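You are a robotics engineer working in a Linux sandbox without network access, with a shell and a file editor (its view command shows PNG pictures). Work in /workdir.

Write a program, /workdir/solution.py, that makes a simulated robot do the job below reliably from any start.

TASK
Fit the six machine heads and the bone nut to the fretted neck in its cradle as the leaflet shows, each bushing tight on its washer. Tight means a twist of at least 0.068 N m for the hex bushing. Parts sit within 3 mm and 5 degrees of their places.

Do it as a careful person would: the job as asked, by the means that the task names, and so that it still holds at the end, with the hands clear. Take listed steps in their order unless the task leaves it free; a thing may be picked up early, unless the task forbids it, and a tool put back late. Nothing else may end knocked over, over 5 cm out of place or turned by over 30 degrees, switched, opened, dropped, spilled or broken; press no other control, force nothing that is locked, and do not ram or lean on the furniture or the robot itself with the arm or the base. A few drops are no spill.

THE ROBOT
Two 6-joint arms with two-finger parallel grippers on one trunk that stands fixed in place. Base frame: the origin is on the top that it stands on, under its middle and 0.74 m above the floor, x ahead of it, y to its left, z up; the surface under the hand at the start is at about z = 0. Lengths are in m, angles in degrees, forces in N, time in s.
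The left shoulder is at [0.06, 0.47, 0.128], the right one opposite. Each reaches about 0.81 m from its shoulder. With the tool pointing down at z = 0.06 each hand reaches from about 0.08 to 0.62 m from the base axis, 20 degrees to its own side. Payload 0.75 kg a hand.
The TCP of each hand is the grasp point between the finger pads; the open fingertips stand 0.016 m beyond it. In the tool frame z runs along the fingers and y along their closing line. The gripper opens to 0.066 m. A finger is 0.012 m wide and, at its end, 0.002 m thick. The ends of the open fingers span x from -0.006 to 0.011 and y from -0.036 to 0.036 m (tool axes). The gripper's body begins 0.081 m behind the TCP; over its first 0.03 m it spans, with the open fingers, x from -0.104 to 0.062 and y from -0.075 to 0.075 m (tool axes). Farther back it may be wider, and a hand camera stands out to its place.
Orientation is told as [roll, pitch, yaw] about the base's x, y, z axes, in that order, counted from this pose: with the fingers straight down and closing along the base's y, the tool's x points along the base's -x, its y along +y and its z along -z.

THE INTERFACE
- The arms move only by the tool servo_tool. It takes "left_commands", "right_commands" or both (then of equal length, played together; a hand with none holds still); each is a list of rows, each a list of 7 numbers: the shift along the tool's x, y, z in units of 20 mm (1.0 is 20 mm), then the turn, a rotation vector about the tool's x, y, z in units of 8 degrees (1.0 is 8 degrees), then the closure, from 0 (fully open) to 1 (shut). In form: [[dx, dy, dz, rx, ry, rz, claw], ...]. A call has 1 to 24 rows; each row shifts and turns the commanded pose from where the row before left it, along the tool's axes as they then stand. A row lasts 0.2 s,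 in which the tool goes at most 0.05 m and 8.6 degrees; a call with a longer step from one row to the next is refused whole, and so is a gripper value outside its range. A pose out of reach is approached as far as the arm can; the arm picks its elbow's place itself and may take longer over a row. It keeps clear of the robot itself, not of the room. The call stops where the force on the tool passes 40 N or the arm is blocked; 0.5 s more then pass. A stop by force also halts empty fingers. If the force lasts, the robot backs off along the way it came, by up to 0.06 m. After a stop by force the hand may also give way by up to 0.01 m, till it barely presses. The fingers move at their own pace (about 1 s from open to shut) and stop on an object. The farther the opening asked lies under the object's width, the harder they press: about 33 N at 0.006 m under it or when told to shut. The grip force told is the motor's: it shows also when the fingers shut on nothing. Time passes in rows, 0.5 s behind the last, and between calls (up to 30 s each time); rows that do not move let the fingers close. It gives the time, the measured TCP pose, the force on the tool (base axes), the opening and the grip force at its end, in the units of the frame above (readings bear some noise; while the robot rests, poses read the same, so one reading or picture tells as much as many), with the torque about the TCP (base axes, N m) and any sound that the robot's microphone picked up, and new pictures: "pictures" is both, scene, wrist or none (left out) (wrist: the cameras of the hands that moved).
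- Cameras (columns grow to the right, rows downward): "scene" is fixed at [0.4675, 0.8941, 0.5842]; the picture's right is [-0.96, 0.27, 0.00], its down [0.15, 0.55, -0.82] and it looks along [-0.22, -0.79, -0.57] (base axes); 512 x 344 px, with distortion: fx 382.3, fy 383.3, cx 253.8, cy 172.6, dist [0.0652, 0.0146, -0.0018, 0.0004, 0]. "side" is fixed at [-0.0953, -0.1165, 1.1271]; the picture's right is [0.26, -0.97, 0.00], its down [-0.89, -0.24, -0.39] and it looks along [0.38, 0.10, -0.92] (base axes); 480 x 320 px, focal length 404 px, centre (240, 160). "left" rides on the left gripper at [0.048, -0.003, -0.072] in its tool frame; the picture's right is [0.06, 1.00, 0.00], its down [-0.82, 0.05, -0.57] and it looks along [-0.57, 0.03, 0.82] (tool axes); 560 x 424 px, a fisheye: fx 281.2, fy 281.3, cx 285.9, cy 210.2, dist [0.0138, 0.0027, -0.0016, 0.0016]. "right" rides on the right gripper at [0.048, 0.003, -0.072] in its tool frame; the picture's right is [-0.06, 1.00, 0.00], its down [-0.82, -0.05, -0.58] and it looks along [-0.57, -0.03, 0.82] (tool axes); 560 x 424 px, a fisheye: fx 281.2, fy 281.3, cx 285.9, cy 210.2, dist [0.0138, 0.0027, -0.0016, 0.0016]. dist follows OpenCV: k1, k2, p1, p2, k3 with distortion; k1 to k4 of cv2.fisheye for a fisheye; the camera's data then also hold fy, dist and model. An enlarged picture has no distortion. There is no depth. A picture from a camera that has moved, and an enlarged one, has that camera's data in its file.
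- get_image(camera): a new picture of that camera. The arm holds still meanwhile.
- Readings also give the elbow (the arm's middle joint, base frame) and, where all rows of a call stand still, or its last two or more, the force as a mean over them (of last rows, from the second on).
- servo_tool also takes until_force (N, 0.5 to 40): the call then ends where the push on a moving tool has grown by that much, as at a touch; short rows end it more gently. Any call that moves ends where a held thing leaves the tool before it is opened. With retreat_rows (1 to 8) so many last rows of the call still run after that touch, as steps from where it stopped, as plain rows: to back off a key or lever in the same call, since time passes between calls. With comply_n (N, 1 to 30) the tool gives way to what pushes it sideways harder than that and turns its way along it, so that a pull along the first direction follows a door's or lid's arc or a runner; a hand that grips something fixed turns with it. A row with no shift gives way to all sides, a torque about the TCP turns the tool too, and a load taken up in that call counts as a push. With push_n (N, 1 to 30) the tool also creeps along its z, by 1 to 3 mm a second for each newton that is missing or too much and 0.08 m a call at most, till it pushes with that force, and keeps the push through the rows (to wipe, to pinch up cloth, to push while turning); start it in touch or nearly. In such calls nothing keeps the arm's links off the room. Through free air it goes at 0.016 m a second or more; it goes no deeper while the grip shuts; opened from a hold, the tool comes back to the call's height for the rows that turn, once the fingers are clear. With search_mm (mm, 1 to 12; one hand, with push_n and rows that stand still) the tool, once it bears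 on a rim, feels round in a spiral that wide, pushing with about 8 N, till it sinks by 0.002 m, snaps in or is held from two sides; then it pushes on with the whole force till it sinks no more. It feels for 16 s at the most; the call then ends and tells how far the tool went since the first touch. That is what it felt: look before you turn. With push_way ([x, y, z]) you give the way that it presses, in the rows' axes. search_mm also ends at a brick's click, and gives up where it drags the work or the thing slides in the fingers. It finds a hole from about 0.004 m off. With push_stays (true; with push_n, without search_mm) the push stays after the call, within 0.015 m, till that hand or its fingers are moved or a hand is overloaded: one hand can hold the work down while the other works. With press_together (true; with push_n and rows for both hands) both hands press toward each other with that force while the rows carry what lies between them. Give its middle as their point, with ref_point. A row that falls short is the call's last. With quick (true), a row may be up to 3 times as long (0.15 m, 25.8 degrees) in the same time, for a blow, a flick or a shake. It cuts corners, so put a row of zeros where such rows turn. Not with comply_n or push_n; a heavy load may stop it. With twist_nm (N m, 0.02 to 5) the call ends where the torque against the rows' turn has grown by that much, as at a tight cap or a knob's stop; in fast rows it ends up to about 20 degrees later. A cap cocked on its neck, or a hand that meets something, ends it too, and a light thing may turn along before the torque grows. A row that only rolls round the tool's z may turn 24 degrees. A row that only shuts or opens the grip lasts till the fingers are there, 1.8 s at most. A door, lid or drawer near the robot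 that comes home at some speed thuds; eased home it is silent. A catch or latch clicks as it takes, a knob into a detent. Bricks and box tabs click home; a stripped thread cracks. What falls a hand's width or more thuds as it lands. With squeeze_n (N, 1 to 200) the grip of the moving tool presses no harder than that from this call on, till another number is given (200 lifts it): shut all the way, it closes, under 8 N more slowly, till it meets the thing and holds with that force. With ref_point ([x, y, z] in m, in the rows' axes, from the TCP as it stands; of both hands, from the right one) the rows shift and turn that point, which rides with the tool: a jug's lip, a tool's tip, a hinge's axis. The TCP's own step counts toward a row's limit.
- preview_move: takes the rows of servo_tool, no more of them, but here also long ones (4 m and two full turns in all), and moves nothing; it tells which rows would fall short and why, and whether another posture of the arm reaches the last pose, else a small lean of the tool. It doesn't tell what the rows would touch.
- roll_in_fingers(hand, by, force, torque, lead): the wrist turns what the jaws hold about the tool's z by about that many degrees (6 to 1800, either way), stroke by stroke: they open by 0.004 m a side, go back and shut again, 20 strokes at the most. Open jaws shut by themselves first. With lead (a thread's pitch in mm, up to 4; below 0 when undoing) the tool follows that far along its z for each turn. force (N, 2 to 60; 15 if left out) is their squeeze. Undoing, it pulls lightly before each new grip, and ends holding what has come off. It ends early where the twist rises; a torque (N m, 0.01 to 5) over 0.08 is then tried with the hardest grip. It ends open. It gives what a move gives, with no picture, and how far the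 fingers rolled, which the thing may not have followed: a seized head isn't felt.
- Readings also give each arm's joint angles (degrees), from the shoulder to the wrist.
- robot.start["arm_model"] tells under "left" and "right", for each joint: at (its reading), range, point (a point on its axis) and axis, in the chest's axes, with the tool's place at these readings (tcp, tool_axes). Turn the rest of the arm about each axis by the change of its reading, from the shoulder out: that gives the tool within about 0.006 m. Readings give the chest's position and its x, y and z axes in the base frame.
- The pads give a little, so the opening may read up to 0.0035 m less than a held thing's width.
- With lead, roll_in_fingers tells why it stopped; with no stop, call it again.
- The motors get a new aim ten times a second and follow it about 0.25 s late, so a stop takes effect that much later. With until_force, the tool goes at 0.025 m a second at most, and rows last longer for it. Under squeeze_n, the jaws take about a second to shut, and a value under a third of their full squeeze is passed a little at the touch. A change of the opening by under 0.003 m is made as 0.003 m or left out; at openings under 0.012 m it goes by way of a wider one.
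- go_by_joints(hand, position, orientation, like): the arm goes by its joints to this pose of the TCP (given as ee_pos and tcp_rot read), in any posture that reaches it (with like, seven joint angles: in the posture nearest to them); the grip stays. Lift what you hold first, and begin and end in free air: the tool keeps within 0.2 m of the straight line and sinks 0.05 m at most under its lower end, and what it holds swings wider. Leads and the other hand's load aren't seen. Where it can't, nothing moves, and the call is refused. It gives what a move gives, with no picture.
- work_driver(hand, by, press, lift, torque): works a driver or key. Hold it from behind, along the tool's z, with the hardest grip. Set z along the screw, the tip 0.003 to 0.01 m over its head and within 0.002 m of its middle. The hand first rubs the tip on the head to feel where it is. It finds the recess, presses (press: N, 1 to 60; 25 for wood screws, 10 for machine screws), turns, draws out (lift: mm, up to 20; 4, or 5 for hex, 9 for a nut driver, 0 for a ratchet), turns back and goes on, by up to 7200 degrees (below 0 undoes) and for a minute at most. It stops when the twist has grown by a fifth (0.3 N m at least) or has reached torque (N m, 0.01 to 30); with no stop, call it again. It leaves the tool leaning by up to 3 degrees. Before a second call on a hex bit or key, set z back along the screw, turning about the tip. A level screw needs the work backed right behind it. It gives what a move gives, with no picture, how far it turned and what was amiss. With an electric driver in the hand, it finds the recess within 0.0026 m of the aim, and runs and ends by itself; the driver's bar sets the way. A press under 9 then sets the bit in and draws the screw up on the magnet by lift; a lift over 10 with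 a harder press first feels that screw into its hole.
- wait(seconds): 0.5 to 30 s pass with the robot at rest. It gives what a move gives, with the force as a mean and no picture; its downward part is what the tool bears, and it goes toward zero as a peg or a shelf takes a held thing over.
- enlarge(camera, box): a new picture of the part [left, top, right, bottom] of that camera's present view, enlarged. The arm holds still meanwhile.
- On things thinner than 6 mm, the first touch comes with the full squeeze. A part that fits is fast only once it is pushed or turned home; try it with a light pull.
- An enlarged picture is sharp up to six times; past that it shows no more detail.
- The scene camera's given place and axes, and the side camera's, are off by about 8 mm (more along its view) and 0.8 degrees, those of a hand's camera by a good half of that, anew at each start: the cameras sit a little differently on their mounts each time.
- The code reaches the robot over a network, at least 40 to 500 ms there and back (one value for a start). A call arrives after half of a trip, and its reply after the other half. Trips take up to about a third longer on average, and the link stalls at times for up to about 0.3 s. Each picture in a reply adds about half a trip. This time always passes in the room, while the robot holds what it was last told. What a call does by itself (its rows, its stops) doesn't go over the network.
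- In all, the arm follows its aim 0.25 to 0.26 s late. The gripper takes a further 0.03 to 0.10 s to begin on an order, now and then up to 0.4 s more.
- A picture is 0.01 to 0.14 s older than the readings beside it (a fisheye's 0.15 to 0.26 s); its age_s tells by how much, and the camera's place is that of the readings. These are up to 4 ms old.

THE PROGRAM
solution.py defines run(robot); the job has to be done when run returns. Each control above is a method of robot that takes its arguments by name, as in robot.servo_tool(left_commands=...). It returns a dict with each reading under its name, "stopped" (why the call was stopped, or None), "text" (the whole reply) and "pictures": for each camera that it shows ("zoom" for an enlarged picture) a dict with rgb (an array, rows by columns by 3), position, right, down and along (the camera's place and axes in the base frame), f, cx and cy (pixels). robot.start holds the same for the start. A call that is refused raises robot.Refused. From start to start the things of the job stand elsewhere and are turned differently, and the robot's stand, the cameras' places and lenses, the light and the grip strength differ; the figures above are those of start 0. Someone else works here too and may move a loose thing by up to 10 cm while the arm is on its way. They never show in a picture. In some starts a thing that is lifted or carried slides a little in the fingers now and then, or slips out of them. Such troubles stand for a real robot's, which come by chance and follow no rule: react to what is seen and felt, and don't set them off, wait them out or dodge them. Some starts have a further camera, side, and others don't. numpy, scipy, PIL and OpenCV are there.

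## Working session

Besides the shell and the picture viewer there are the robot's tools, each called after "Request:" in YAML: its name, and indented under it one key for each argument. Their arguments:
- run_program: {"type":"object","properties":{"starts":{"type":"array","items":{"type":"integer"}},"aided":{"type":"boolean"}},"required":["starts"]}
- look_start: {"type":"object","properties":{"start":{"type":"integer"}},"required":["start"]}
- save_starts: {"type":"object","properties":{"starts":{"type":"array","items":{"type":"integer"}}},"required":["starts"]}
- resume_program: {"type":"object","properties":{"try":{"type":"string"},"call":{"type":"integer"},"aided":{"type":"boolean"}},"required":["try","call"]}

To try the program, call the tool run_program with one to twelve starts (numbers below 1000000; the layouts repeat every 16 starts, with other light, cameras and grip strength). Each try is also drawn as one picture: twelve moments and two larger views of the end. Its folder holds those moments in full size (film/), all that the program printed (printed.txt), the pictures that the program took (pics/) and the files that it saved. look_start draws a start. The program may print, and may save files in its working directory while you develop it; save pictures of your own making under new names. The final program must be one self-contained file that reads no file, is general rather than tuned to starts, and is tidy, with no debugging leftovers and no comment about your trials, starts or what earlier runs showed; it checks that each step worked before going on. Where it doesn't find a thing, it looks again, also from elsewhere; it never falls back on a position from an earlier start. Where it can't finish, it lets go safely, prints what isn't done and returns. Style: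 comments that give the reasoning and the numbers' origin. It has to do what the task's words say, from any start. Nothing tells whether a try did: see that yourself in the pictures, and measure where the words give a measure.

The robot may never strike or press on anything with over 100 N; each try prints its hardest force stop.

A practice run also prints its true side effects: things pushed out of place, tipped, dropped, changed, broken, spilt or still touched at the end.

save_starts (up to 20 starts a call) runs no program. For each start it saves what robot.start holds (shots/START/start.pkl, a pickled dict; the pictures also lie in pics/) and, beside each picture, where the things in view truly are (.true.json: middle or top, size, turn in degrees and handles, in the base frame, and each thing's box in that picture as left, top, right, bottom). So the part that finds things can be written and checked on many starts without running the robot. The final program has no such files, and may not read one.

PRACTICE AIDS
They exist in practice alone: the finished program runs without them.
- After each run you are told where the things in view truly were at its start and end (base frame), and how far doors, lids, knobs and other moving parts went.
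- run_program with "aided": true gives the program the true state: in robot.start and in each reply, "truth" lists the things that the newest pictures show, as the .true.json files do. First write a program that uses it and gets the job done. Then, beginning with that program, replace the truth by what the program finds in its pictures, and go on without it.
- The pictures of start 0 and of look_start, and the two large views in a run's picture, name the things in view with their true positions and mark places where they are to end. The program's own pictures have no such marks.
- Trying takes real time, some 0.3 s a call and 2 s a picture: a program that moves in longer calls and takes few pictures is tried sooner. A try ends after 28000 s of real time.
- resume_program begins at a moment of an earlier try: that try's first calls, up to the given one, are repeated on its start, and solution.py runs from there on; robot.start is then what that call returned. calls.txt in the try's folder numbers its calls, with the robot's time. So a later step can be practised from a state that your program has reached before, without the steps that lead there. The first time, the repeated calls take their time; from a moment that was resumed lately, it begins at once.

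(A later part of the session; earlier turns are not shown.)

View /workdir/tmp/a.png

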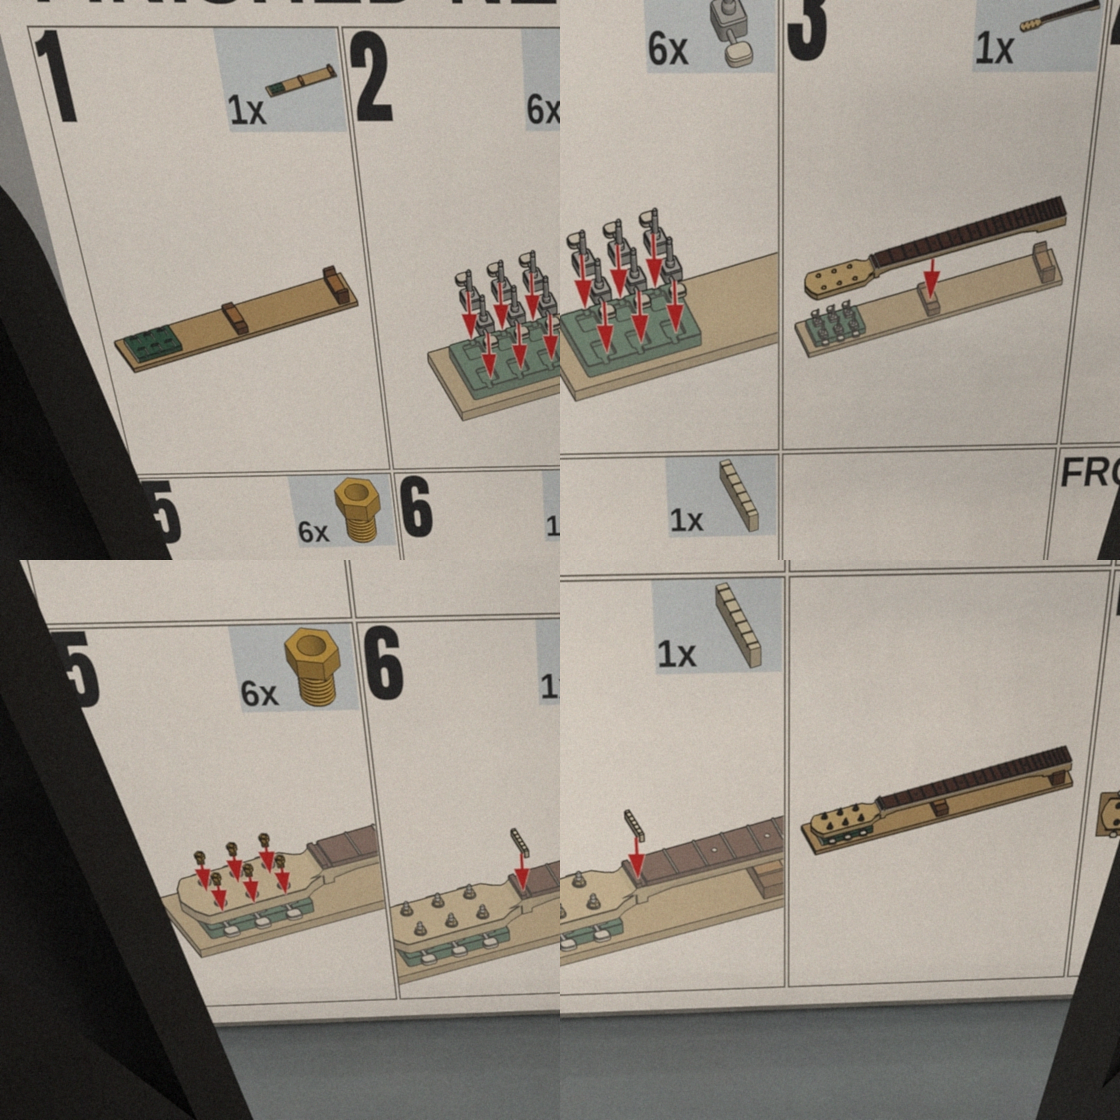

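View /workdir/tmp/b.png

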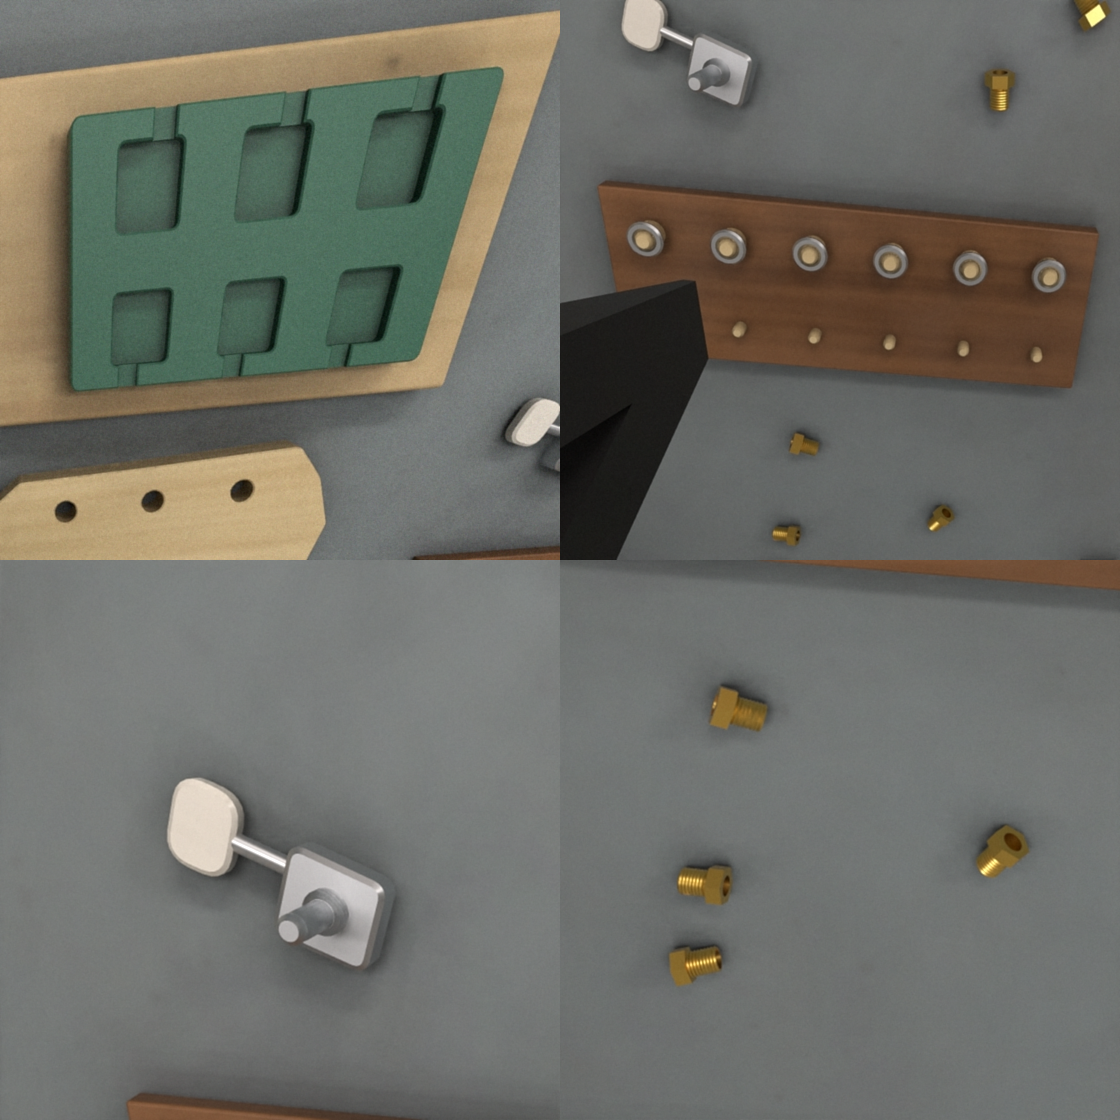

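View /workdir/tmp/c.png

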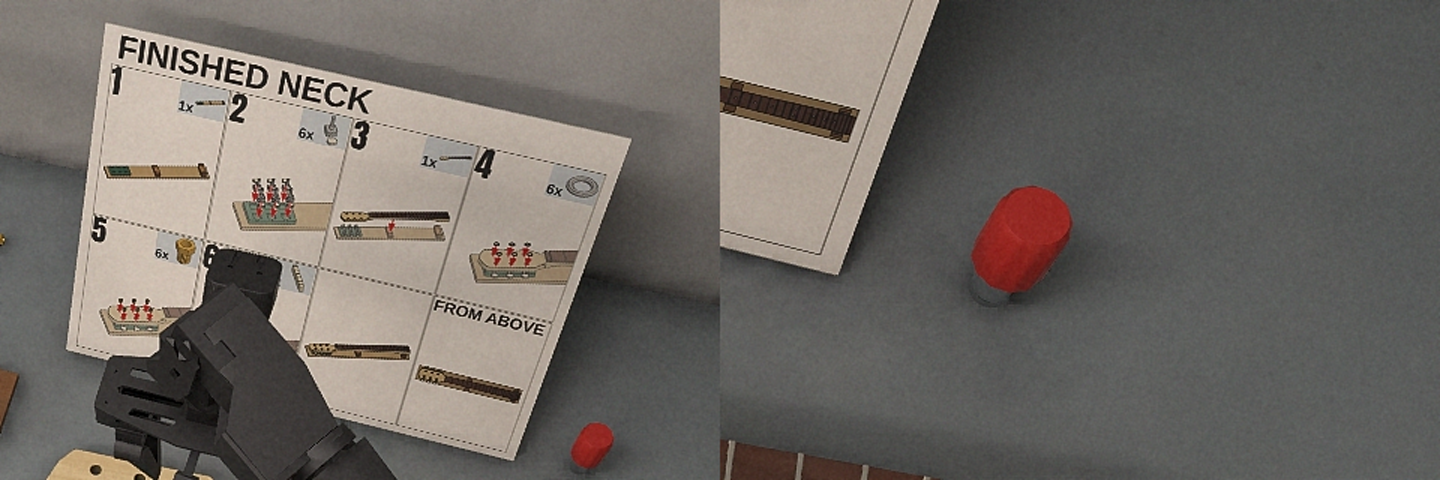

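```bash
cd /workdir; python3 -c "
import json,glob,pickle
for s in range(16):
    T={}
    for f in glob.glob(f'shots/{s}/pics/*.true.json'):
        for t in json.load(open(f))['things']:
            T[(t['name'],tuple(t['centre']))]=t
    d=pickle.load(open(f'shots/{s}/start.pkl','rb'))
    print('--',s,'scene',d['pictures']['scene']['position'], 'L',d['left_ee_pos'],'R',d['right_ee_pos'])
    by={}
    for (n,c),t in sorted(T.items()): by.setdefault(n,[]).append(t)
    for n,l in by.items():
        if n=='dished washer': l=sorted(l,key=lambda t:t['centre'][1]); l=[l[0],l[-1]]
        print('  ',n[-7:],' '.join('(%d %d %d y%d t%d)'%(t['centre'][0]*1000,t['centre'][1]*1000,t['centre'][2]*1000,t['yaw'],t['tilt']) for t in l), l[0]['size'] if s==0 or n not in ('dished washer','machine head','hex bushing','slotted bone nut','fretted maple neck') else '')
"
python3 -c "
import cv2,numpy as np
ims=[cv2.imread(f'shots/{i}/pics/000_scene.png') for i in range(1,10)]
cv2.imwrite(f'tmp/a.png',np.vstack([np.hstack(ims[r*3:r*3+3]) for r in range(3)]))
"
```

```text
-- 0 scene [0.4675 0.8941 0.5842] L [0.3717, 0.3096, 0.27] R [0.3493, -0.0519, 0.2136]
    washer (447 177 18 y-90 t0) (447 347 18 y-90 t0) [0.015, 0.015, 0.002]
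   le neck (416 -225 14 y-88 t0) [0.653, 0.073, 0.028]
   bushing (552 236 5 y71 t83) (612 224 5 y-87 t83) [0.01, 0.012, 0.013]
   ne head (206 298 20 y-131 t0) (268 453 20 y-42 t0) (271 231 20 y109 t0) (289 293 20 y32 t0) (375 199 20 y161 t0) (628 414 20 y7 t0) [0.023, 0.048, 0.04]
   one nut (93 -11 5 y179 t0) [0.005, 0.042, 0.01]
-- 1 scene [0.3249 0.8655 0.4696] L [0.4008, 0.262, 0.2151] R [0.3315, -0.119, 0.2148]
    washer (457 185 18 y-90 t0) (457 355 18 y-90 t0) 
   le neck (403 -222 14 y-90 t0) 
   bushing (338 360 5 y23 t83) (369 421 5 y-93 t83) 
   ne head (142 223 20 y67 t0) (222 335 20 y-15 t0) (363 271 20 y170 t0) (489 92 20 y51 t0) (588 198 20 y140 t0) (590 334 20 y-104 t0) 
   one nut (125 94 5 y-167 t0) 
-- 2 scene [0.4802 0.907  0.4664] L [0.3976, 0.4354, 0.2941] R [0.2878, -0.0149, 0.2134]
    washer (460 231 18 y-82 t0) (436 399 18 y-82 t0) 
   le neck (411 -222 14 y-89 t0) 
   bushing (517 121 5 y93 t83) (559 379 5 y-36 t83) 
   ne head (206 201 20 y24 t0) (264 417 20 y148 t0) (289 284 20 y36 t0) (577 248 20 y134 t0) (586 170 20 y-106 t0) (602 393 20 y40 t0) 
   one nut (281 234 5 y-89 t0) 
-- 3 scene [0.2948 0.9397 0.3351] L [0.3749, 0.307, 0.2648] R [0.349, -0.0511, 0.2138]
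    washer (457 185 18 y-90 t0) (457 355 18 y-90 t0) 
   le neck (406 -261 14 y-90 t0) 
   bushing (347 317 5 y159 t83) (681 378 5 y-98 t83) 
   ne head (164 313 20 y38 t0) (291 392 20 y-172 t0) (322 205 20 y-32 t0) (445 432 20 y99 t0) (590 347 20 y96 t0) (606 221 20 y-120 t0) 
   one nut (448 128 5 y-90 t0) 
-- 4 scene [0.0334 0.8922 0.3658] L [0.3952, 0.351, 0.2158] R [0.2879, -0.0132, 0.2132]
    washer (455 169 18 y-96 t0) (474 338 18 y-96 t0) 
   le neck (424 -221 14 y-92 t0) 
   bushing (150 251 5 y63 t83) (581 226 5 y-55 t83) 
   ne head (302 400 20 y-156 t0) (313 292 20 y-94 t0) (366 450 20 y-136 t0) (505 410 20 y30 t0) (614 184 20 y66 t0) (655 364 20 y21 t0) 
   one nut (505 40 5 y128 t0) 
-- 5 scene [-0.092   0.8134  0.483 ] L [0.2783, 0.2188, 0.3148] R [0.2859, -0.0393, 0.2139]
    washer (480 372 18 y-88 t0) (480 372 18 y-88 t0) 
   le neck (420 -253 14 y-92 t0) 
   bushing (441 287 5 y67 t83) (506 494 5 y103 t83) (517 89 5 y54 t83) (591 173 5 y137 t83) (643 204 5 y-46 t83) (707 187 5 y25 t83) 
   ne head (125 240 20 y95 t0) (226 200 20 y113 t0) (279 281 20 y42 t0) (299 199 20 y7 t0) (354 195 20 y43 t0) (372 304 20 y-99 t0) 
    cradle (297 -195 23 y-90 t0) [0.66, 0.104, 0.045]
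   one nut (476 120 5 y-28 t0) 
-- 6 scene [0.2138 0.8977 0.5078] L [0.3225, 0.3207, 0.2876] R [0.289, 0.0082, 0.2134]
    washer (398 177 18 y-93 t0) (406 347 18 y-93 t0) 
   le neck (369 -194 14 y-89 t0) 
   bushing (503 231 5 y47 t83) (577 250 5 y74 t83) 
   ne head (91 120 20 y-149 t0) (96 302 20 y76 t0) (118 190 20 y41 t0) (246 320 20 y24 t0) (330 384 20 y-22 t0) (614 335 20 y-98 t0) 
   one nut (451 -10 5 y-33 t0) 
-- 7 scene [0.5774 0.9003 0.3408] L [0.3712, 0.2539, 0.2155] R [0.2859, -0.0389, 0.2417]
    washer (457 185 18 y-90 t0) (457 355 18 y-90 t0) 
   le neck (432 -206 14 y-90 t0) 
   bushing (105 310 5 y-111 t83) (584 289 5 y32 t83) 
   ne head (158 246 20 y17 t0) (209 386 20 y180 t0) (330 214 20 y-125 t0) (351 283 20 y-50 t0) (424 444 20 y-100 t0) (541 432 20 y57 t0) 
   one nut (544 131 5 y18 t0) 
-- 8 scene [0.1932 1.0191 0.4832] L [0.3043, 0.2871, 0.2973] R [0.2884, -0.0135, 0.2134]
    washer (457 285 18 y-90 t0) (457 455 18 y-90 t0) 
   le neck (410 -144 14 y-91 t0) 
   bushing (554 526 5 y46 t83) (573 386 5 y-92 t83) 
   ne head (174 527 20 y-179 t0) (242 292 20 y-15 t0) (320 285 20 y98 t0) (323 391 20 y-13 t0) (374 557 20 y63 t0) (451 568 20 y-84 t0) 
   one nut (506 47 5 y-102 t0) 
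-- 9 scene [0.1811 0.9241 0.3586] L [0.2963, 0.2958, 0.3387] R [0.2886, -0.0099, 0.2134]
    washer (462 290 18 y-90 t0) (463 358 18 y-90 t0) 
   le neck (420 -292 14 y-92 t0) 
   bushing (139 19 5 y88 t83) (308 460 5 y-160 t83) (521 466 5 y-102 t83) (558 242 5 y75 t83) (688 280 5 y126 t83) 
   ne head (233 376 20 y-1 t0) (255 266 20 y-5 t0) (315 268 20 y123 t0) (339 343 20 y-34 t0) (348 202 20 y-42 t0) (476 421 20 y105 t0) 
   one nut (423 101 5 y2 t0) 
-- 10 scene [0.0514 0.9224 0.3847] L [0.3404, 0.3697, 0.2803] R [0.3517, -0.0264, 0.2132]
    washer (436 223 18 y-96 t0) (453 392 18 y-96 t0) 
   le neck (413 -172 14 y-90 t0) 
   bushing (342 327 5 y151 t83) (482 474 5 y-19 t83) 
   ne head (289 353 20 y115 t0) (314 414 20 y88 t0) (382 274 20 y-160 t0) (384 388 20 y-175 t0) (590 473 20 y-166 t0) (673 245 20 y29 t0) 
   one nut (481 99 5 y9 t0) 
-- 11 scene [0.435  0.5921 0.9685] L [0.2799, 0.2165, 0.3011] R [0.3472, -0.0651, 0.2136]
    washer (451 144 18 y-82 t0) (426 312 18 y-82 t0) 
   le neck (424 -229 14 y-91 t0) 
   bushing (375 422 5 y130 t83) (506 -38 5 y108 t83) 
   ne head (116 253 20 y-116 t0) (140 130 20 y143 t0) (293 189 20 y-93 t0) (296 297 20 y72 t0) (352 363 20 y42 t0) (581 421 20 y153 t0) 
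   one nut (492 -109 5 y-160 t0) 
-- 12 scene [0.2778 0.9338 0.3414] L [0.286, 0.2087, 0.3189] R [0.348, -0.0574, 0.2136]
    washer (457 185 18 y-90 t0) (457 355 18 y-90 t0) 
   le neck (414 -199 14 y-90 t0) 
   bushing (346 419 5 y166 t83) (384 260 5 y-50 t83) 
   ne head (125 353 20 y57 t0) (169 92 20 y68 t0) (171 177 20 y-138 t0) (240 265 20 y170 t0) (344 315 20 y-3 t0) (692 249 20 y-84 t0) 
   one nut (648 346 5 y70 t0) 
-- 13 scene [-0.1033  0.8     0.407 ] L [0.3509, 0.309, 0.294] R [0.3478, -0.0611, 0.2131]
    washer (457 185 18 y-90 t0) (457 355 18 y-90 t0) 
   le neck (433 -301 14 y-90 t0) 
   bushing (270 181 5 y138 t83) (389 145 5 y95 t83) 
   ne head (171 339 20 y-167 t0) (285 403 20 y-9 t0) (356 213 20 y-168 t0) (373 435 20 y65 t0) (473 101 20 y-48 t0) (600 324 20 y-179 t0) 
   one nut (395 68 5 y-81 t0) 
-- 14 scene [0.1334 0.9205 0.5351] L [0.3373, 0.4687, 0.2467] R [0.2888, 0.0076, 0.214]
    washer (457 185 18 y-90 t0) (457 355 18 y-90 t0) 
   le neck (430 -219 14 y-89 t0) 
   bushing (454 411 5 y-124 t83) (563 401 5 y-150 t83) (575 290 5 y-177 t83) 
   ne head (228 338 20 y-86 t0) (253 463 20 y-16 t0) (323 191 20 y-149 t0) (375 423 20 y-122 t0) (396 196 20 y1 t0) (451 478 20 y-68 t0) 
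   one nut (336 275 5 y2 t0) 
-- 15 scene [-0.0401  0.781   0.7786] L [0.3286, 0.4755, 0.3203] R [0.3956, -0.4695, 0.2034]
    washer (407 235 18 y-90 t0) (407 405 18 y-90 t0) 
   le neck (358 -188 14 y-90 t0) 
   bushing (152 122 5 y141 t83) (602 372 5 y-13 t83) 
   ne head (136 356 20 y-127 t0) (199 242 20 y156 t0) (298 331 20 y160 t0) (298 408 20 y32 t0) (342 470 20 y86 t0) (581 292 20 y132 t0) 
   one nut (588 231 5 y21 t0) 
```

View /workdir/tmp/a.png

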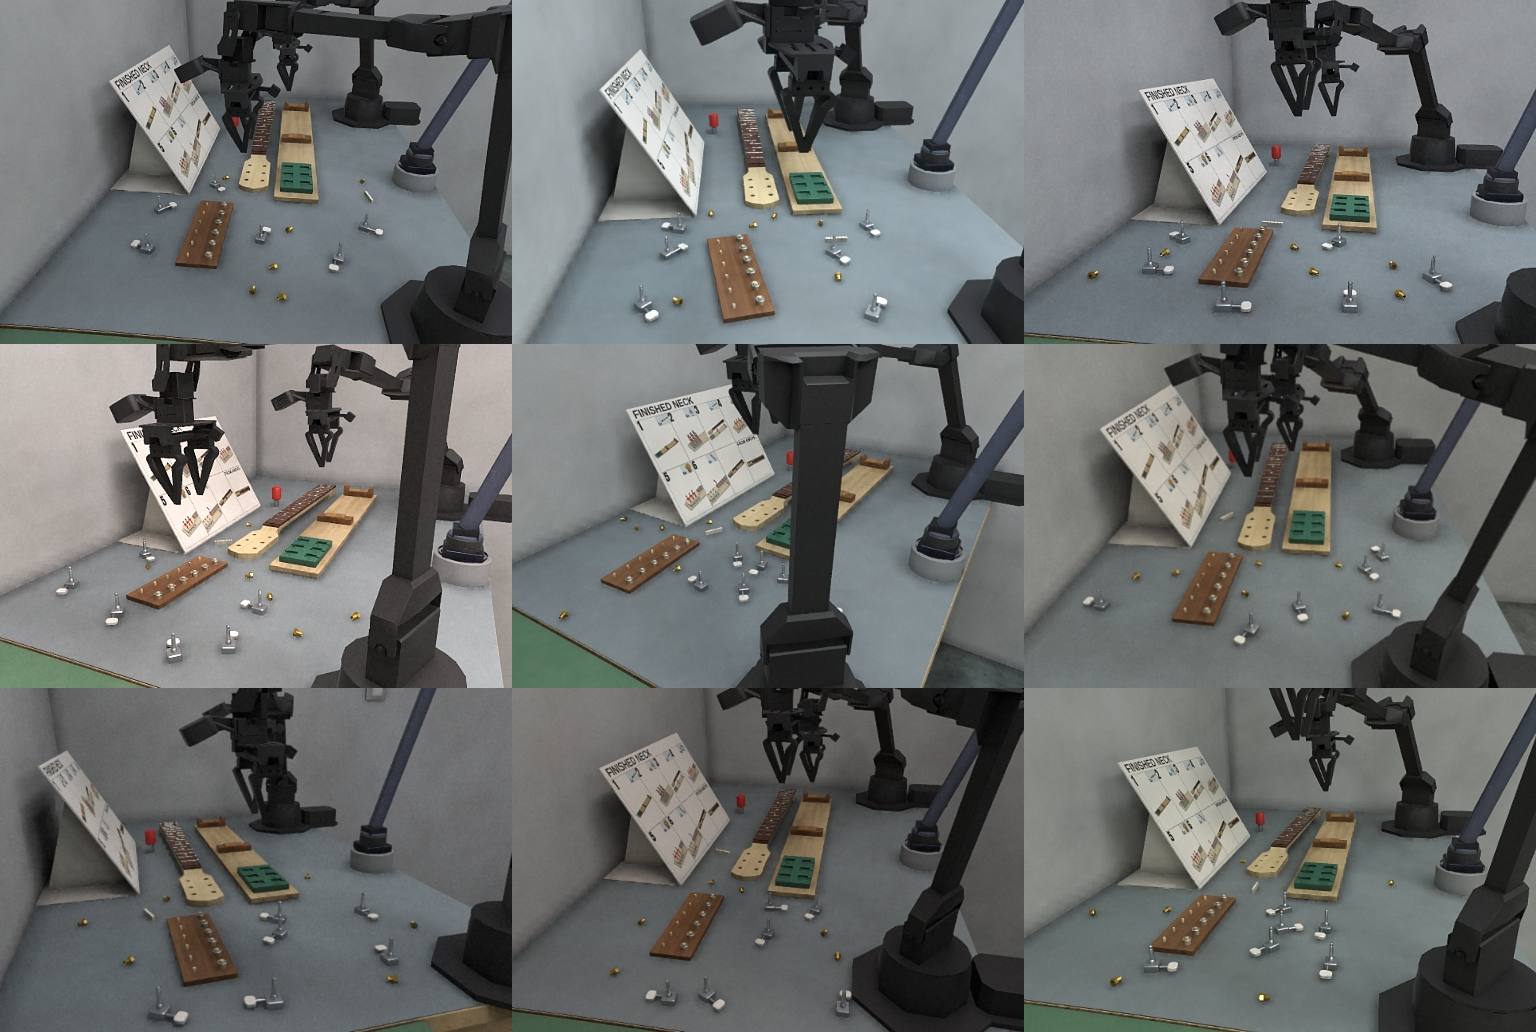

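```bash
cd /workdir; cat > solution.py <<'EOF'
import numpy as np, cv2, pickle, time
from scipy.spatial.transform import Rotation as Rot
np.set_printoptions(precision=2, suppress=True, linewidth=160)
R0 = np.diag([-1., 1, -1])
def rpy(a): return Rot.from_euler('xyz', a, degrees=True).as_matrix() @ R0
LOG=[]
def run(robot):
    st = {'r': robot.start}
    def meas(h):
        r = st['r']; return np.array(r[h + '_ee_pos']), rpy(r[h + '_tcp_rot'])
    cmd = {h: meas(h) for h in ('left', 'right')}
    def go(h, p, R, claw=0., n=None, hold=0, tag='', **kw):
        p0, Ra = cmd[h]
        rv = Rot.from_matrix(Ra.T @ R).as_rotvec()
        n = n or int(max(1, np.ceil(np.linalg.norm(p - p0) / 0.03), np.ceil(np.degrees(np.linalg.norm(rv)) / 7)))
        rows = []
        for i in range(n):
            Ri = Ra @ Rot.from_rotvec(rv * i / n).as_matrix()
            rows.append(list(Ri.T @ (p - p0) / n / 0.02) + list(np.degrees(rv) / n / 8) + [claw])
        rows += [[0, 0, 0, 0, 0, 0, claw]] * hold
        t0 = time.time()
        r = robot.servo_tool(**{h + '_commands': [[float(x) for x in q] for q in rows]}, **kw)
        st['r'] = r; cmd[h] = (np.array(p), R)
        pm, Rm = meas(h)
        print(tag, 't', r['t'], 'real %.2f' % (time.time() - t0), 'err mm', (pm - p) * 1000, 'deg', np.degrees(Rot.from_matrix(Rm @ R.T).as_rotvec()), 'F', r[h + '_ft_force'], 'w', r[h + '_grip_width'], r['stopped'])
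        return r
    def shot(cam, box=None, tag=''):
        t0 = time.time()
        r = robot.enlarge(camera=cam, box=box) if box else robot.get_image(camera=cam)
        LOG.append(dict(tag=tag, cam=cam, box=box, pic=list(r['pictures'].values())[0], read={k: v for k, v in st['r'].items() if k not in ('pictures',)}, truth=r.get('truth')))
        print('  pic real %.2f' % (time.time() - t0), [k for k in r])
    r = go('right', np.array([0.3, -0.3, 0.22]), R0)
    print(r['text']); print(r.keys())
    r = go('left', np.array([0.3, 0.07, 0.12]), R0)
    for i in range(3): go('left', cmd['left'][0], R0, tag='still')
    shot('left'); shot('left', [130, 0, 440, 260])
    for d in ([1,0,0],[1,0,0],[1,0,0],[2,0,0],[-1,0,0],[-1,0,0],[-1,0,0],[-2,0,0],[0,1,0],[0,1,0],[0,1,0],[0,2,0],[0,-1,0],[0,-1,0],[0,-1,0],[0,-2,0],[0,0,1],[0,0,1],[0,0,1],[0,0,2],[0,0,-1],[0,0,-1],[0,0,-1],[0,0,-2],[0,0,-5]):
        go('left', cmd['left'][0] + np.array(d) / 1000, R0, tag=str(d))
        shot('left', [130, 0, 440, 260], tag=str(d))
    pickle.dump(LOG, open('log.pkl', 'wb'))
EOF
```

```text
(no output)
```

Request:
run_program:
  starts: [0]

```text
start 0: the program ran to its end; ended at 35 s after 57 calls; force stops 0; side effects: none; picture: runs/004_start0/film.png
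truly, at the start (base frame, m): fretted maple neck middle [0.416, -0.225, 0.014], turned -88.0 degrees; slotted bone nut middle [0.093, -0.011, 0.005], turned 179.0 degrees; machine head middle [0.268, 0.453, 0.02], turned -42.0 degrees; dished washer middle [0.447, 0.347, 0.018], turned -90.0 degrees; machine head middle [0.271, 0.231, 0.02], turned 109.0 degrees; dished washer middle [0.447, 0.313, 0.018], turned -90.0 degrees; machine head middle [0.375, 0.199, 0.02], turned 161.0 degrees; dished washer middle [0.447, 0.279, 0.018], turned -90.0 degrees; machine head middle [0.289, 0.293, 0.02], turned 32.0 degrees; dished washer middle [0.447, 0.245, 0.018], turned -90.0 degrees; machine head middle [0.628, 0.414, 0.02], turned 7.0 degrees; dished washer middle [0.447, 0.211, 0.018], turned -90.0 degrees; machine head middle [0.206, 0.298, 0.02], turned -131.0 degrees; dished washer middle [0.447, 0.177, 0.018], turned -90.0 degrees; hex bushing middle [0.612, 0.224, 0.005], turned -87.0 degrees; hex bushing middle [0.552, 0.236, 0.005], turned 71.0 degrees
truly, at the end (base frame, m): fretted maple neck middle [0.416, -0.225, 0.014], turned -88.0 degrees; slotted bone nut middle [0.093, -0.011, 0.005], turned 179.0 degrees; machine head middle [0.268, 0.453, 0.02], turned -42.0 degrees; dished washer middle [0.447, 0.347, 0.018], turned -90.0 degrees; machine head middle [0.271, 0.231, 0.02], turned 109.0 degrees; dished washer middle [0.447, 0.313, 0.018], turned -90.0 degrees; machine head middle [0.375, 0.199, 0.02], turned 161.0 degrees; dished washer middle [0.447, 0.279, 0.018], turned -90.0 degrees; machine head middle [0.289, 0.293, 0.02], turned 32.0 degrees; dished washer middle [0.447, 0.245, 0.018], turned -90.0 degrees; machine head middle [0.628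, 0.414, 0.02], turned 7.0 degrees; dished washer middle [0.447, 0.211, 0.018], turned -90.0 degrees; machine head middle [0.206, 0.298, 0.02], turned -131.0 degrees; dished washer middle [0.447, 0.177, 0.018], turned -90.0 degrees; hex bushing middle [0.612, 0.224, 0.005], turned -87.0 degrees; hex bushing middle [0.552, 0.236, 0.005], turned 71.0 degrees
66 None
  pic real 1.32 ['stopped', 'text', '1.29 times; it has an f, cx and cy of its own', 'pictures']
[0, -1, 0] t 22.7 real 1.02 err mm [ 0.7  1.8 -7. ] deg [1.1 0.3 0.2] F [1.9, -3.4, -1.1] w 0.066 None
  pic real 1.10 ['stopped', 'text', '1.29 times; it has an f, cx and cy of its own', 'pictures']
[0, -1, 0] t 23.8 real 1.03 err mm [ 0.7  2.8 -6.8] deg [1.1 0.3 0.2] F [-1.1, 2.6, -1.6] w 0.066 None
  pic real 0.99 ['stopped', 'text', '1.29 times; it has an f, cx and cy of its own', 'pictures']
[0, -2, 0] t 24.9 real 1.01 err mm [ 1.   2.7 -4.9] deg [0.8 0.1 0.2] F [-3.1, 4.6, -1.4] w 0.066 None
  pic real 1.03 ['stopped', 'text', '1.29 times; it has an f, cx and cy of its own', 'pictures']
[0, 0, 1] t 25.9 real 1.00 err mm [ 1.   2.6 -5.7] deg [0.8 0.1 0.2] F [-3.1, 4.1, -1.8] w 0.066 None
  pic real 1.04 ['stopped', 'text', '1.29 times; it has an f, cx and cy of its own', 'pictures']
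[0, 0, 1] t 27.0 real 1.06 err mm [ 1.   2.6 -5.9] deg [0.8 0.2 0.2] F [-3.0, 4.1, -2.7] w 0.066 None
  pic real 1.23 ['stopped', 'text', '1.29 times; it has an f, cx and cy of its own', 'pictures']
[0, 0, 1] t 28.1 real 0.99 err mm [ 0.8  2.7 -5.7] deg [0.9 0.2 0.2] F [-0.8, 3.6, -2.7] w 0.066 None
  pic real 0.99 ['stopped', 'text', '1.29 times; it has an f, cx and cy of its own', 'pictures']
[0, 0, 2] t 29.1 real 1.01 err mm [ 0.9  2.8 -5.7] deg [0.9 0.2 0.1] F [-2.5, 4.0, -3.2] w 0.066 None
  pic real 1.02 ['stopped', 'text', '1.29 times; it has an f, cx and cy of its own', 'pictures']
[0, 0, -1] t 30.1 real 0.98 err mm [ 0.9  2.7 -4.5] deg [0.9 0.2 0.1] F [-0.9, 1.3, -1.5] w 0.066 None
  pic real 1.01 ['stopped', 'text', '1.29 times; it has an f, cx and cy of its own', 'pictures']
[0, 0, -1] t 31.2 real 1.00 err mm [ 0.9  2.6 -3.4] deg [0.9 0.2 0.1] F [-0.2, 0.7, -0.2] w 0.066 None
  pic real 1.01 ['stopped', 'text', '1.29 times; it has an f, cx and cy of its own', 'pictures']
[0, 0, -1] t 32.3 real 1.01 err mm [ 1.4  1.4 -2.4] deg [0.7 0.  0.1] F [0.5, 0.0, 1.5] w 0.066 None
  pic real 1.21 ['stopped', 'text', '1.29 times; it has an f, cx and cy of its own', 'pictures']
[0, 0, -2] t 33.3 real 0.95 err mm [ 2.   0.9 -0.7] deg [ 0.5 -0.1  0.1] F [2.4, -3.1, 2.0] w 0.066 None
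  pic real 1.02 ['stopped', 'text', '1.29 times; it has an f, cx and cy of its own', 'pictures']
[0, 0, -5] t 34.4 real 0.94 err mm [2.1 0.8 1.1] deg [ 0.3 -0.2  0.1] F [0.7, -2.1, 1.9] w 0.066 None
  pic real 0.97 ['stopped', 'text', '1.29 times; it has an f, cx and cy of its own', 'pictures']
```

```bash
cd /workdir; grep -v "pic real" runs/004_start0/printed.txt; grep "pic real" runs/004_start0/printed.txt | head -4
```

```text
 t 2.4 real 2.62 err mm [2.4 0.4 0.6] deg [0.4 0.2 0.1] F [4.5, 4.4, 2.1] w 0.066 None
t: 2.4
left_ee_pos: [0.3717, 0.3096, 0.2701]
left_tcp_rot: [0.4, 0.6, -0.1]
left_ft_force: [-0.9, 0.2, -0.3]
left_ft_torque: [-0.11, -0.02, -0.01]
left_grip_width: 0.066
left_gripper_force: 0.2
left_joint angles: [27.3, -0.7, 0.0, 82.8, -0.1, 98.7, 27.1]
left_elbow: [0.1101, 0.444, 0.429]
right_ee_pos: [0.3024, -0.2996, 0.2206]
right_tcp_rot: [0.4, 0.2, 0.1]
right_ft_force: [4.5, 4.4, 2.1]
right_ft_torque: [-0.14, 0.04, -0.02]
right_grip_width: 0.066
right_gripper_force: 0.1
right_joint angles: [34.8, -11.9, 0.0, 104.5, 0.4, 87.4, 34.7]
right_elbow: [0.0569, -0.472, 0.434]
right joints allow a turn about the tool's z of: [140.0, -210.0]
chest position: [-0.0, 0.0002, 0.1278]
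chest axes: [[1.0, 0.0, 0.0], [0.0, 1.0, 0.0], [0.0, 0.0, 1.0]]
dict_keys(['stopped', 'text', 't', 'left_ee_pos', 'left_tcp_rot', 'left_ft_force', 'left_ft_torque', 'left_grip_width', 'left_gripper_force', 'left_joint angles', 'left_elbow', 'right_ee_pos', 'right_tcp_rot', 'right_ft_force', 'right_ft_torque', 'right_grip_width', 'right_gripper_force', 'right_joint angles', 'right_elbow', "right joints allow a turn about the tool's z of", 'chest position', 'chest axes', 'pictures'])
 t 5.1 real 2.87 err mm [-2.2  0.5 -1.6] deg [ 0.7  0.2 -0. ] F [-3.8, 6.5, -0.2] w 0.066 None
still t 5.9 real 1.20 err mm [-1.9 -0.1 -1.7] deg [ 0.6  0.1 -0. ] F [-3.8, 6.9, 0.0] w 0.066 None
still t 6.8 real 0.78 err mm [-1.8 -0.2 -1.6] deg [ 0.6  0.1 -0. ] F [-3.6, 6.6, -0.4] w 0.066 None
still t 7.6 real 0.50 err mm [-1.7 -0.4 -1.6] deg [ 0.6  0.1 -0. ] F [-4.1, 5.6, -0.3] w 0.066 None
[1, 0, 0] t 8.9 real 0.95 err mm [-2.4 -0.4 -1.6] deg [0.6 0.1 0.1] F [-1.7, 3.1, 0.4] w 0.066 None
[1, 0, 0] t 9.9 real 1.02 err mm [-1.6  0.5 -1.5] deg [0.6 0.1 0.2] F [-3.4, 5.4, -1.0] w 0.066 None
[1, 0, 0] t 11.0 real 0.86 err mm [-1.3  0.6 -0.9] deg [0.4 0.  0.2] F [-4.4, 6.4, -0.6] w 0.066 None
[2, 0, 0] t 12.0 real 1.01 err mm [-1.2  1.3 -0.6] deg [ 0.4 -0.1  0.2] F [-4.4, 6.2, -1.0] w 0.066 None
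[-1, 0, 0] t 13.1 real 1.04 err mm [-0.1  1.2 -0.5] deg [ 0.4 -0.1  0.2] F [-3.0, 4.7, -1.5] w 0.066 None
[-1, 0, 0] t 14.2 real 0.51 err mm [ 1.   1.1 -0.5] deg [ 0.4 -0.1  0.2] F [-1.7, 1.2, 1.8] w 0.066 None
[-1, 0, 0] t 15.2 real 0.99 err mm [ 1.6  0.9 -0.6] deg [ 0.4 -0.1  0.2] F [1.0, -2.3, 0.3] w 0.066 None
[-2, 0, 0] t 16.3 real 1.05 err mm [ 1.7  0.5 -1.6] deg [0.5 0.  0.2] F [3.0, -4.6, 1.6] w 0.066 None
[0, 1, 0] t 17.3 real 1.02 err mm [ 1.4 -0.  -2.1] deg [0.6 0.1 0.2] F [3.1, -4.5, 2.4] w 0.066 None
[0, 1, 0] t 18.4 real 0.92 err mm [ 1.2 -0.3 -3.3] deg [0.7 0.1 0.2] F [4.0, -5.9, 1.7] w 0.066 None
[0, 1, 0] t 19.4 real 1.00 err mm [ 0.5 -0.3 -5.1] deg [0.9 0.2 0.2] F [4.3, -8.1, 0.8] w 0.066 None
[0, 2, 0] t 20.5 real 0.98 err mm [ 0.6 -0.2 -7. ] deg [1.2 0.4 0.2] F [4.9, -6.6, 0.4] w 0.066 None
[0, -1, 0] t 21.5 real 0.98 err mm [ 0.7  0.8 -7. ] deg [1.1 0.4 0.2] F [3.2, -6.4, 0.8] w 0.066 None
[0, -1, 0] t 22.7 real 1.02 err mm [ 0.7  1.8 -7. ] deg [1.1 0.3 0.2] F [1.9, -3.4, -1.1] w 0.066 None
[0, -1, 0] t 23.8 real 1.03 err mm [ 0.7  2.8 -6.8] deg [1.1 0.3 0.2] F [-1.1, 2.6, -1.6] w 0.066 None
[0, -2, 0] t 24.9 real 1.01 err mm [ 1.   2.7 -4.9] deg [0.8 0.1 0.2] F [-3.1, 4.6, -1.4] w 0.066 None
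[0, 0, 1] t 25.9 real 1.00 err mm [ 1.   2.6 -5.7] deg [0.8 0.1 0.2] F [-3.1, 4.1, -1.8] w 0.066 None
[0, 0, 1] t 27.0 real 1.06 err mm [ 1.   2.6 -5.9] deg [0.8 0.2 0.2] F [-3.0, 4.1, -2.7] w 0.066 None
[0, 0, 1] t 28.1 real 0.99 err mm [ 0.8  2.7 -5.7] deg [0.9 0.2 0.2] F [-0.8, 3.6, -2.7] w 0.066 None
[0, 0, 2] t 29.1 real 1.01 err mm [ 0.9  2.8 -5.7] deg [0.9 0.2 0.1] F [-2.5, 4.0, -3.2] w 0.066 None
[0, 0, -1] t 30.1 real 0.98 err mm [ 0.9  2.7 -4.5] deg [0.9 0.2 0.1] F [-0.9, 1.3, -1.5] w 0.066 None
[0, 0, -1] t 31.2 real 1.00 err mm [ 0.9  2.6 -3.4] deg [0.9 0.2 0.1] F [-0.2, 0.7, -0.2] w 0.066 None
[0, 0, -1] t 32.3 real 1.01 err mm [ 1.4  1.4 -2.4] deg [0.7 0.  0.1] F [0.5, 0.0, 1.5] w 0.066 None
[0, 0, -2] t 33.3 real 0.95 err mm [ 2.   0.9 -0.7] deg [ 0.5 -0.1  0.1] F [2.4, -3.1, 2.0] w 0.066 None
[0, 0, -5] t 34.4 real 0.94 err mm [2.1 0.8 1.1] deg [ 0.3 -0.2  0.1] F [0.7, -2.1, 1.9] w 0.066 None
  pic real 1.13 ['stopped', 'text', 'taken', 'pictures']
  pic real 1.12 ['stopped', 'text', '1.29 times; it has an f, cx and cy of its own', 'pictures']
  pic real 1.01 ['stopped', 'text', '1.29 times; it has an f, cx and cy of its own', 'pictures']
  pic real 1.00 ['stopped', 'text', '1.29 times; it has an f, cx and cy of its own', 'pictures']
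```

```bash
cd /workdir; ls runs/004_start0/pics | head -12; python3 -c "
import cv2,numpy as np,pickle
L=pickle.load(open('runs/004_start0/log.pkl','rb'))
a=L[0]['pic']['rgb'][:,:,::-1]; b=L[1]['pic']['rgb'][:,:,::-1]
print(L[1]['pic']['f'],L[1]['pic']['cx'],L[1]['pic']['cy'],b.shape)
o=np.zeros((560,1120,3),np.uint8); o[:424,:560]=a; o[:b.shape[0],560:560+b.shape[1]]=b
cv2.imwrite('tmp/a.png',o)
"
```

```text
000_left.json
000_left.png
000_right.json
000_right.png
000_scene.json
000_scene.png
000_side.json
000_side.png
007_left.json
007_left.png
008_zoom.json
008_zoom.png
361.9 281.9 433.9 (560, 560, 3)
```

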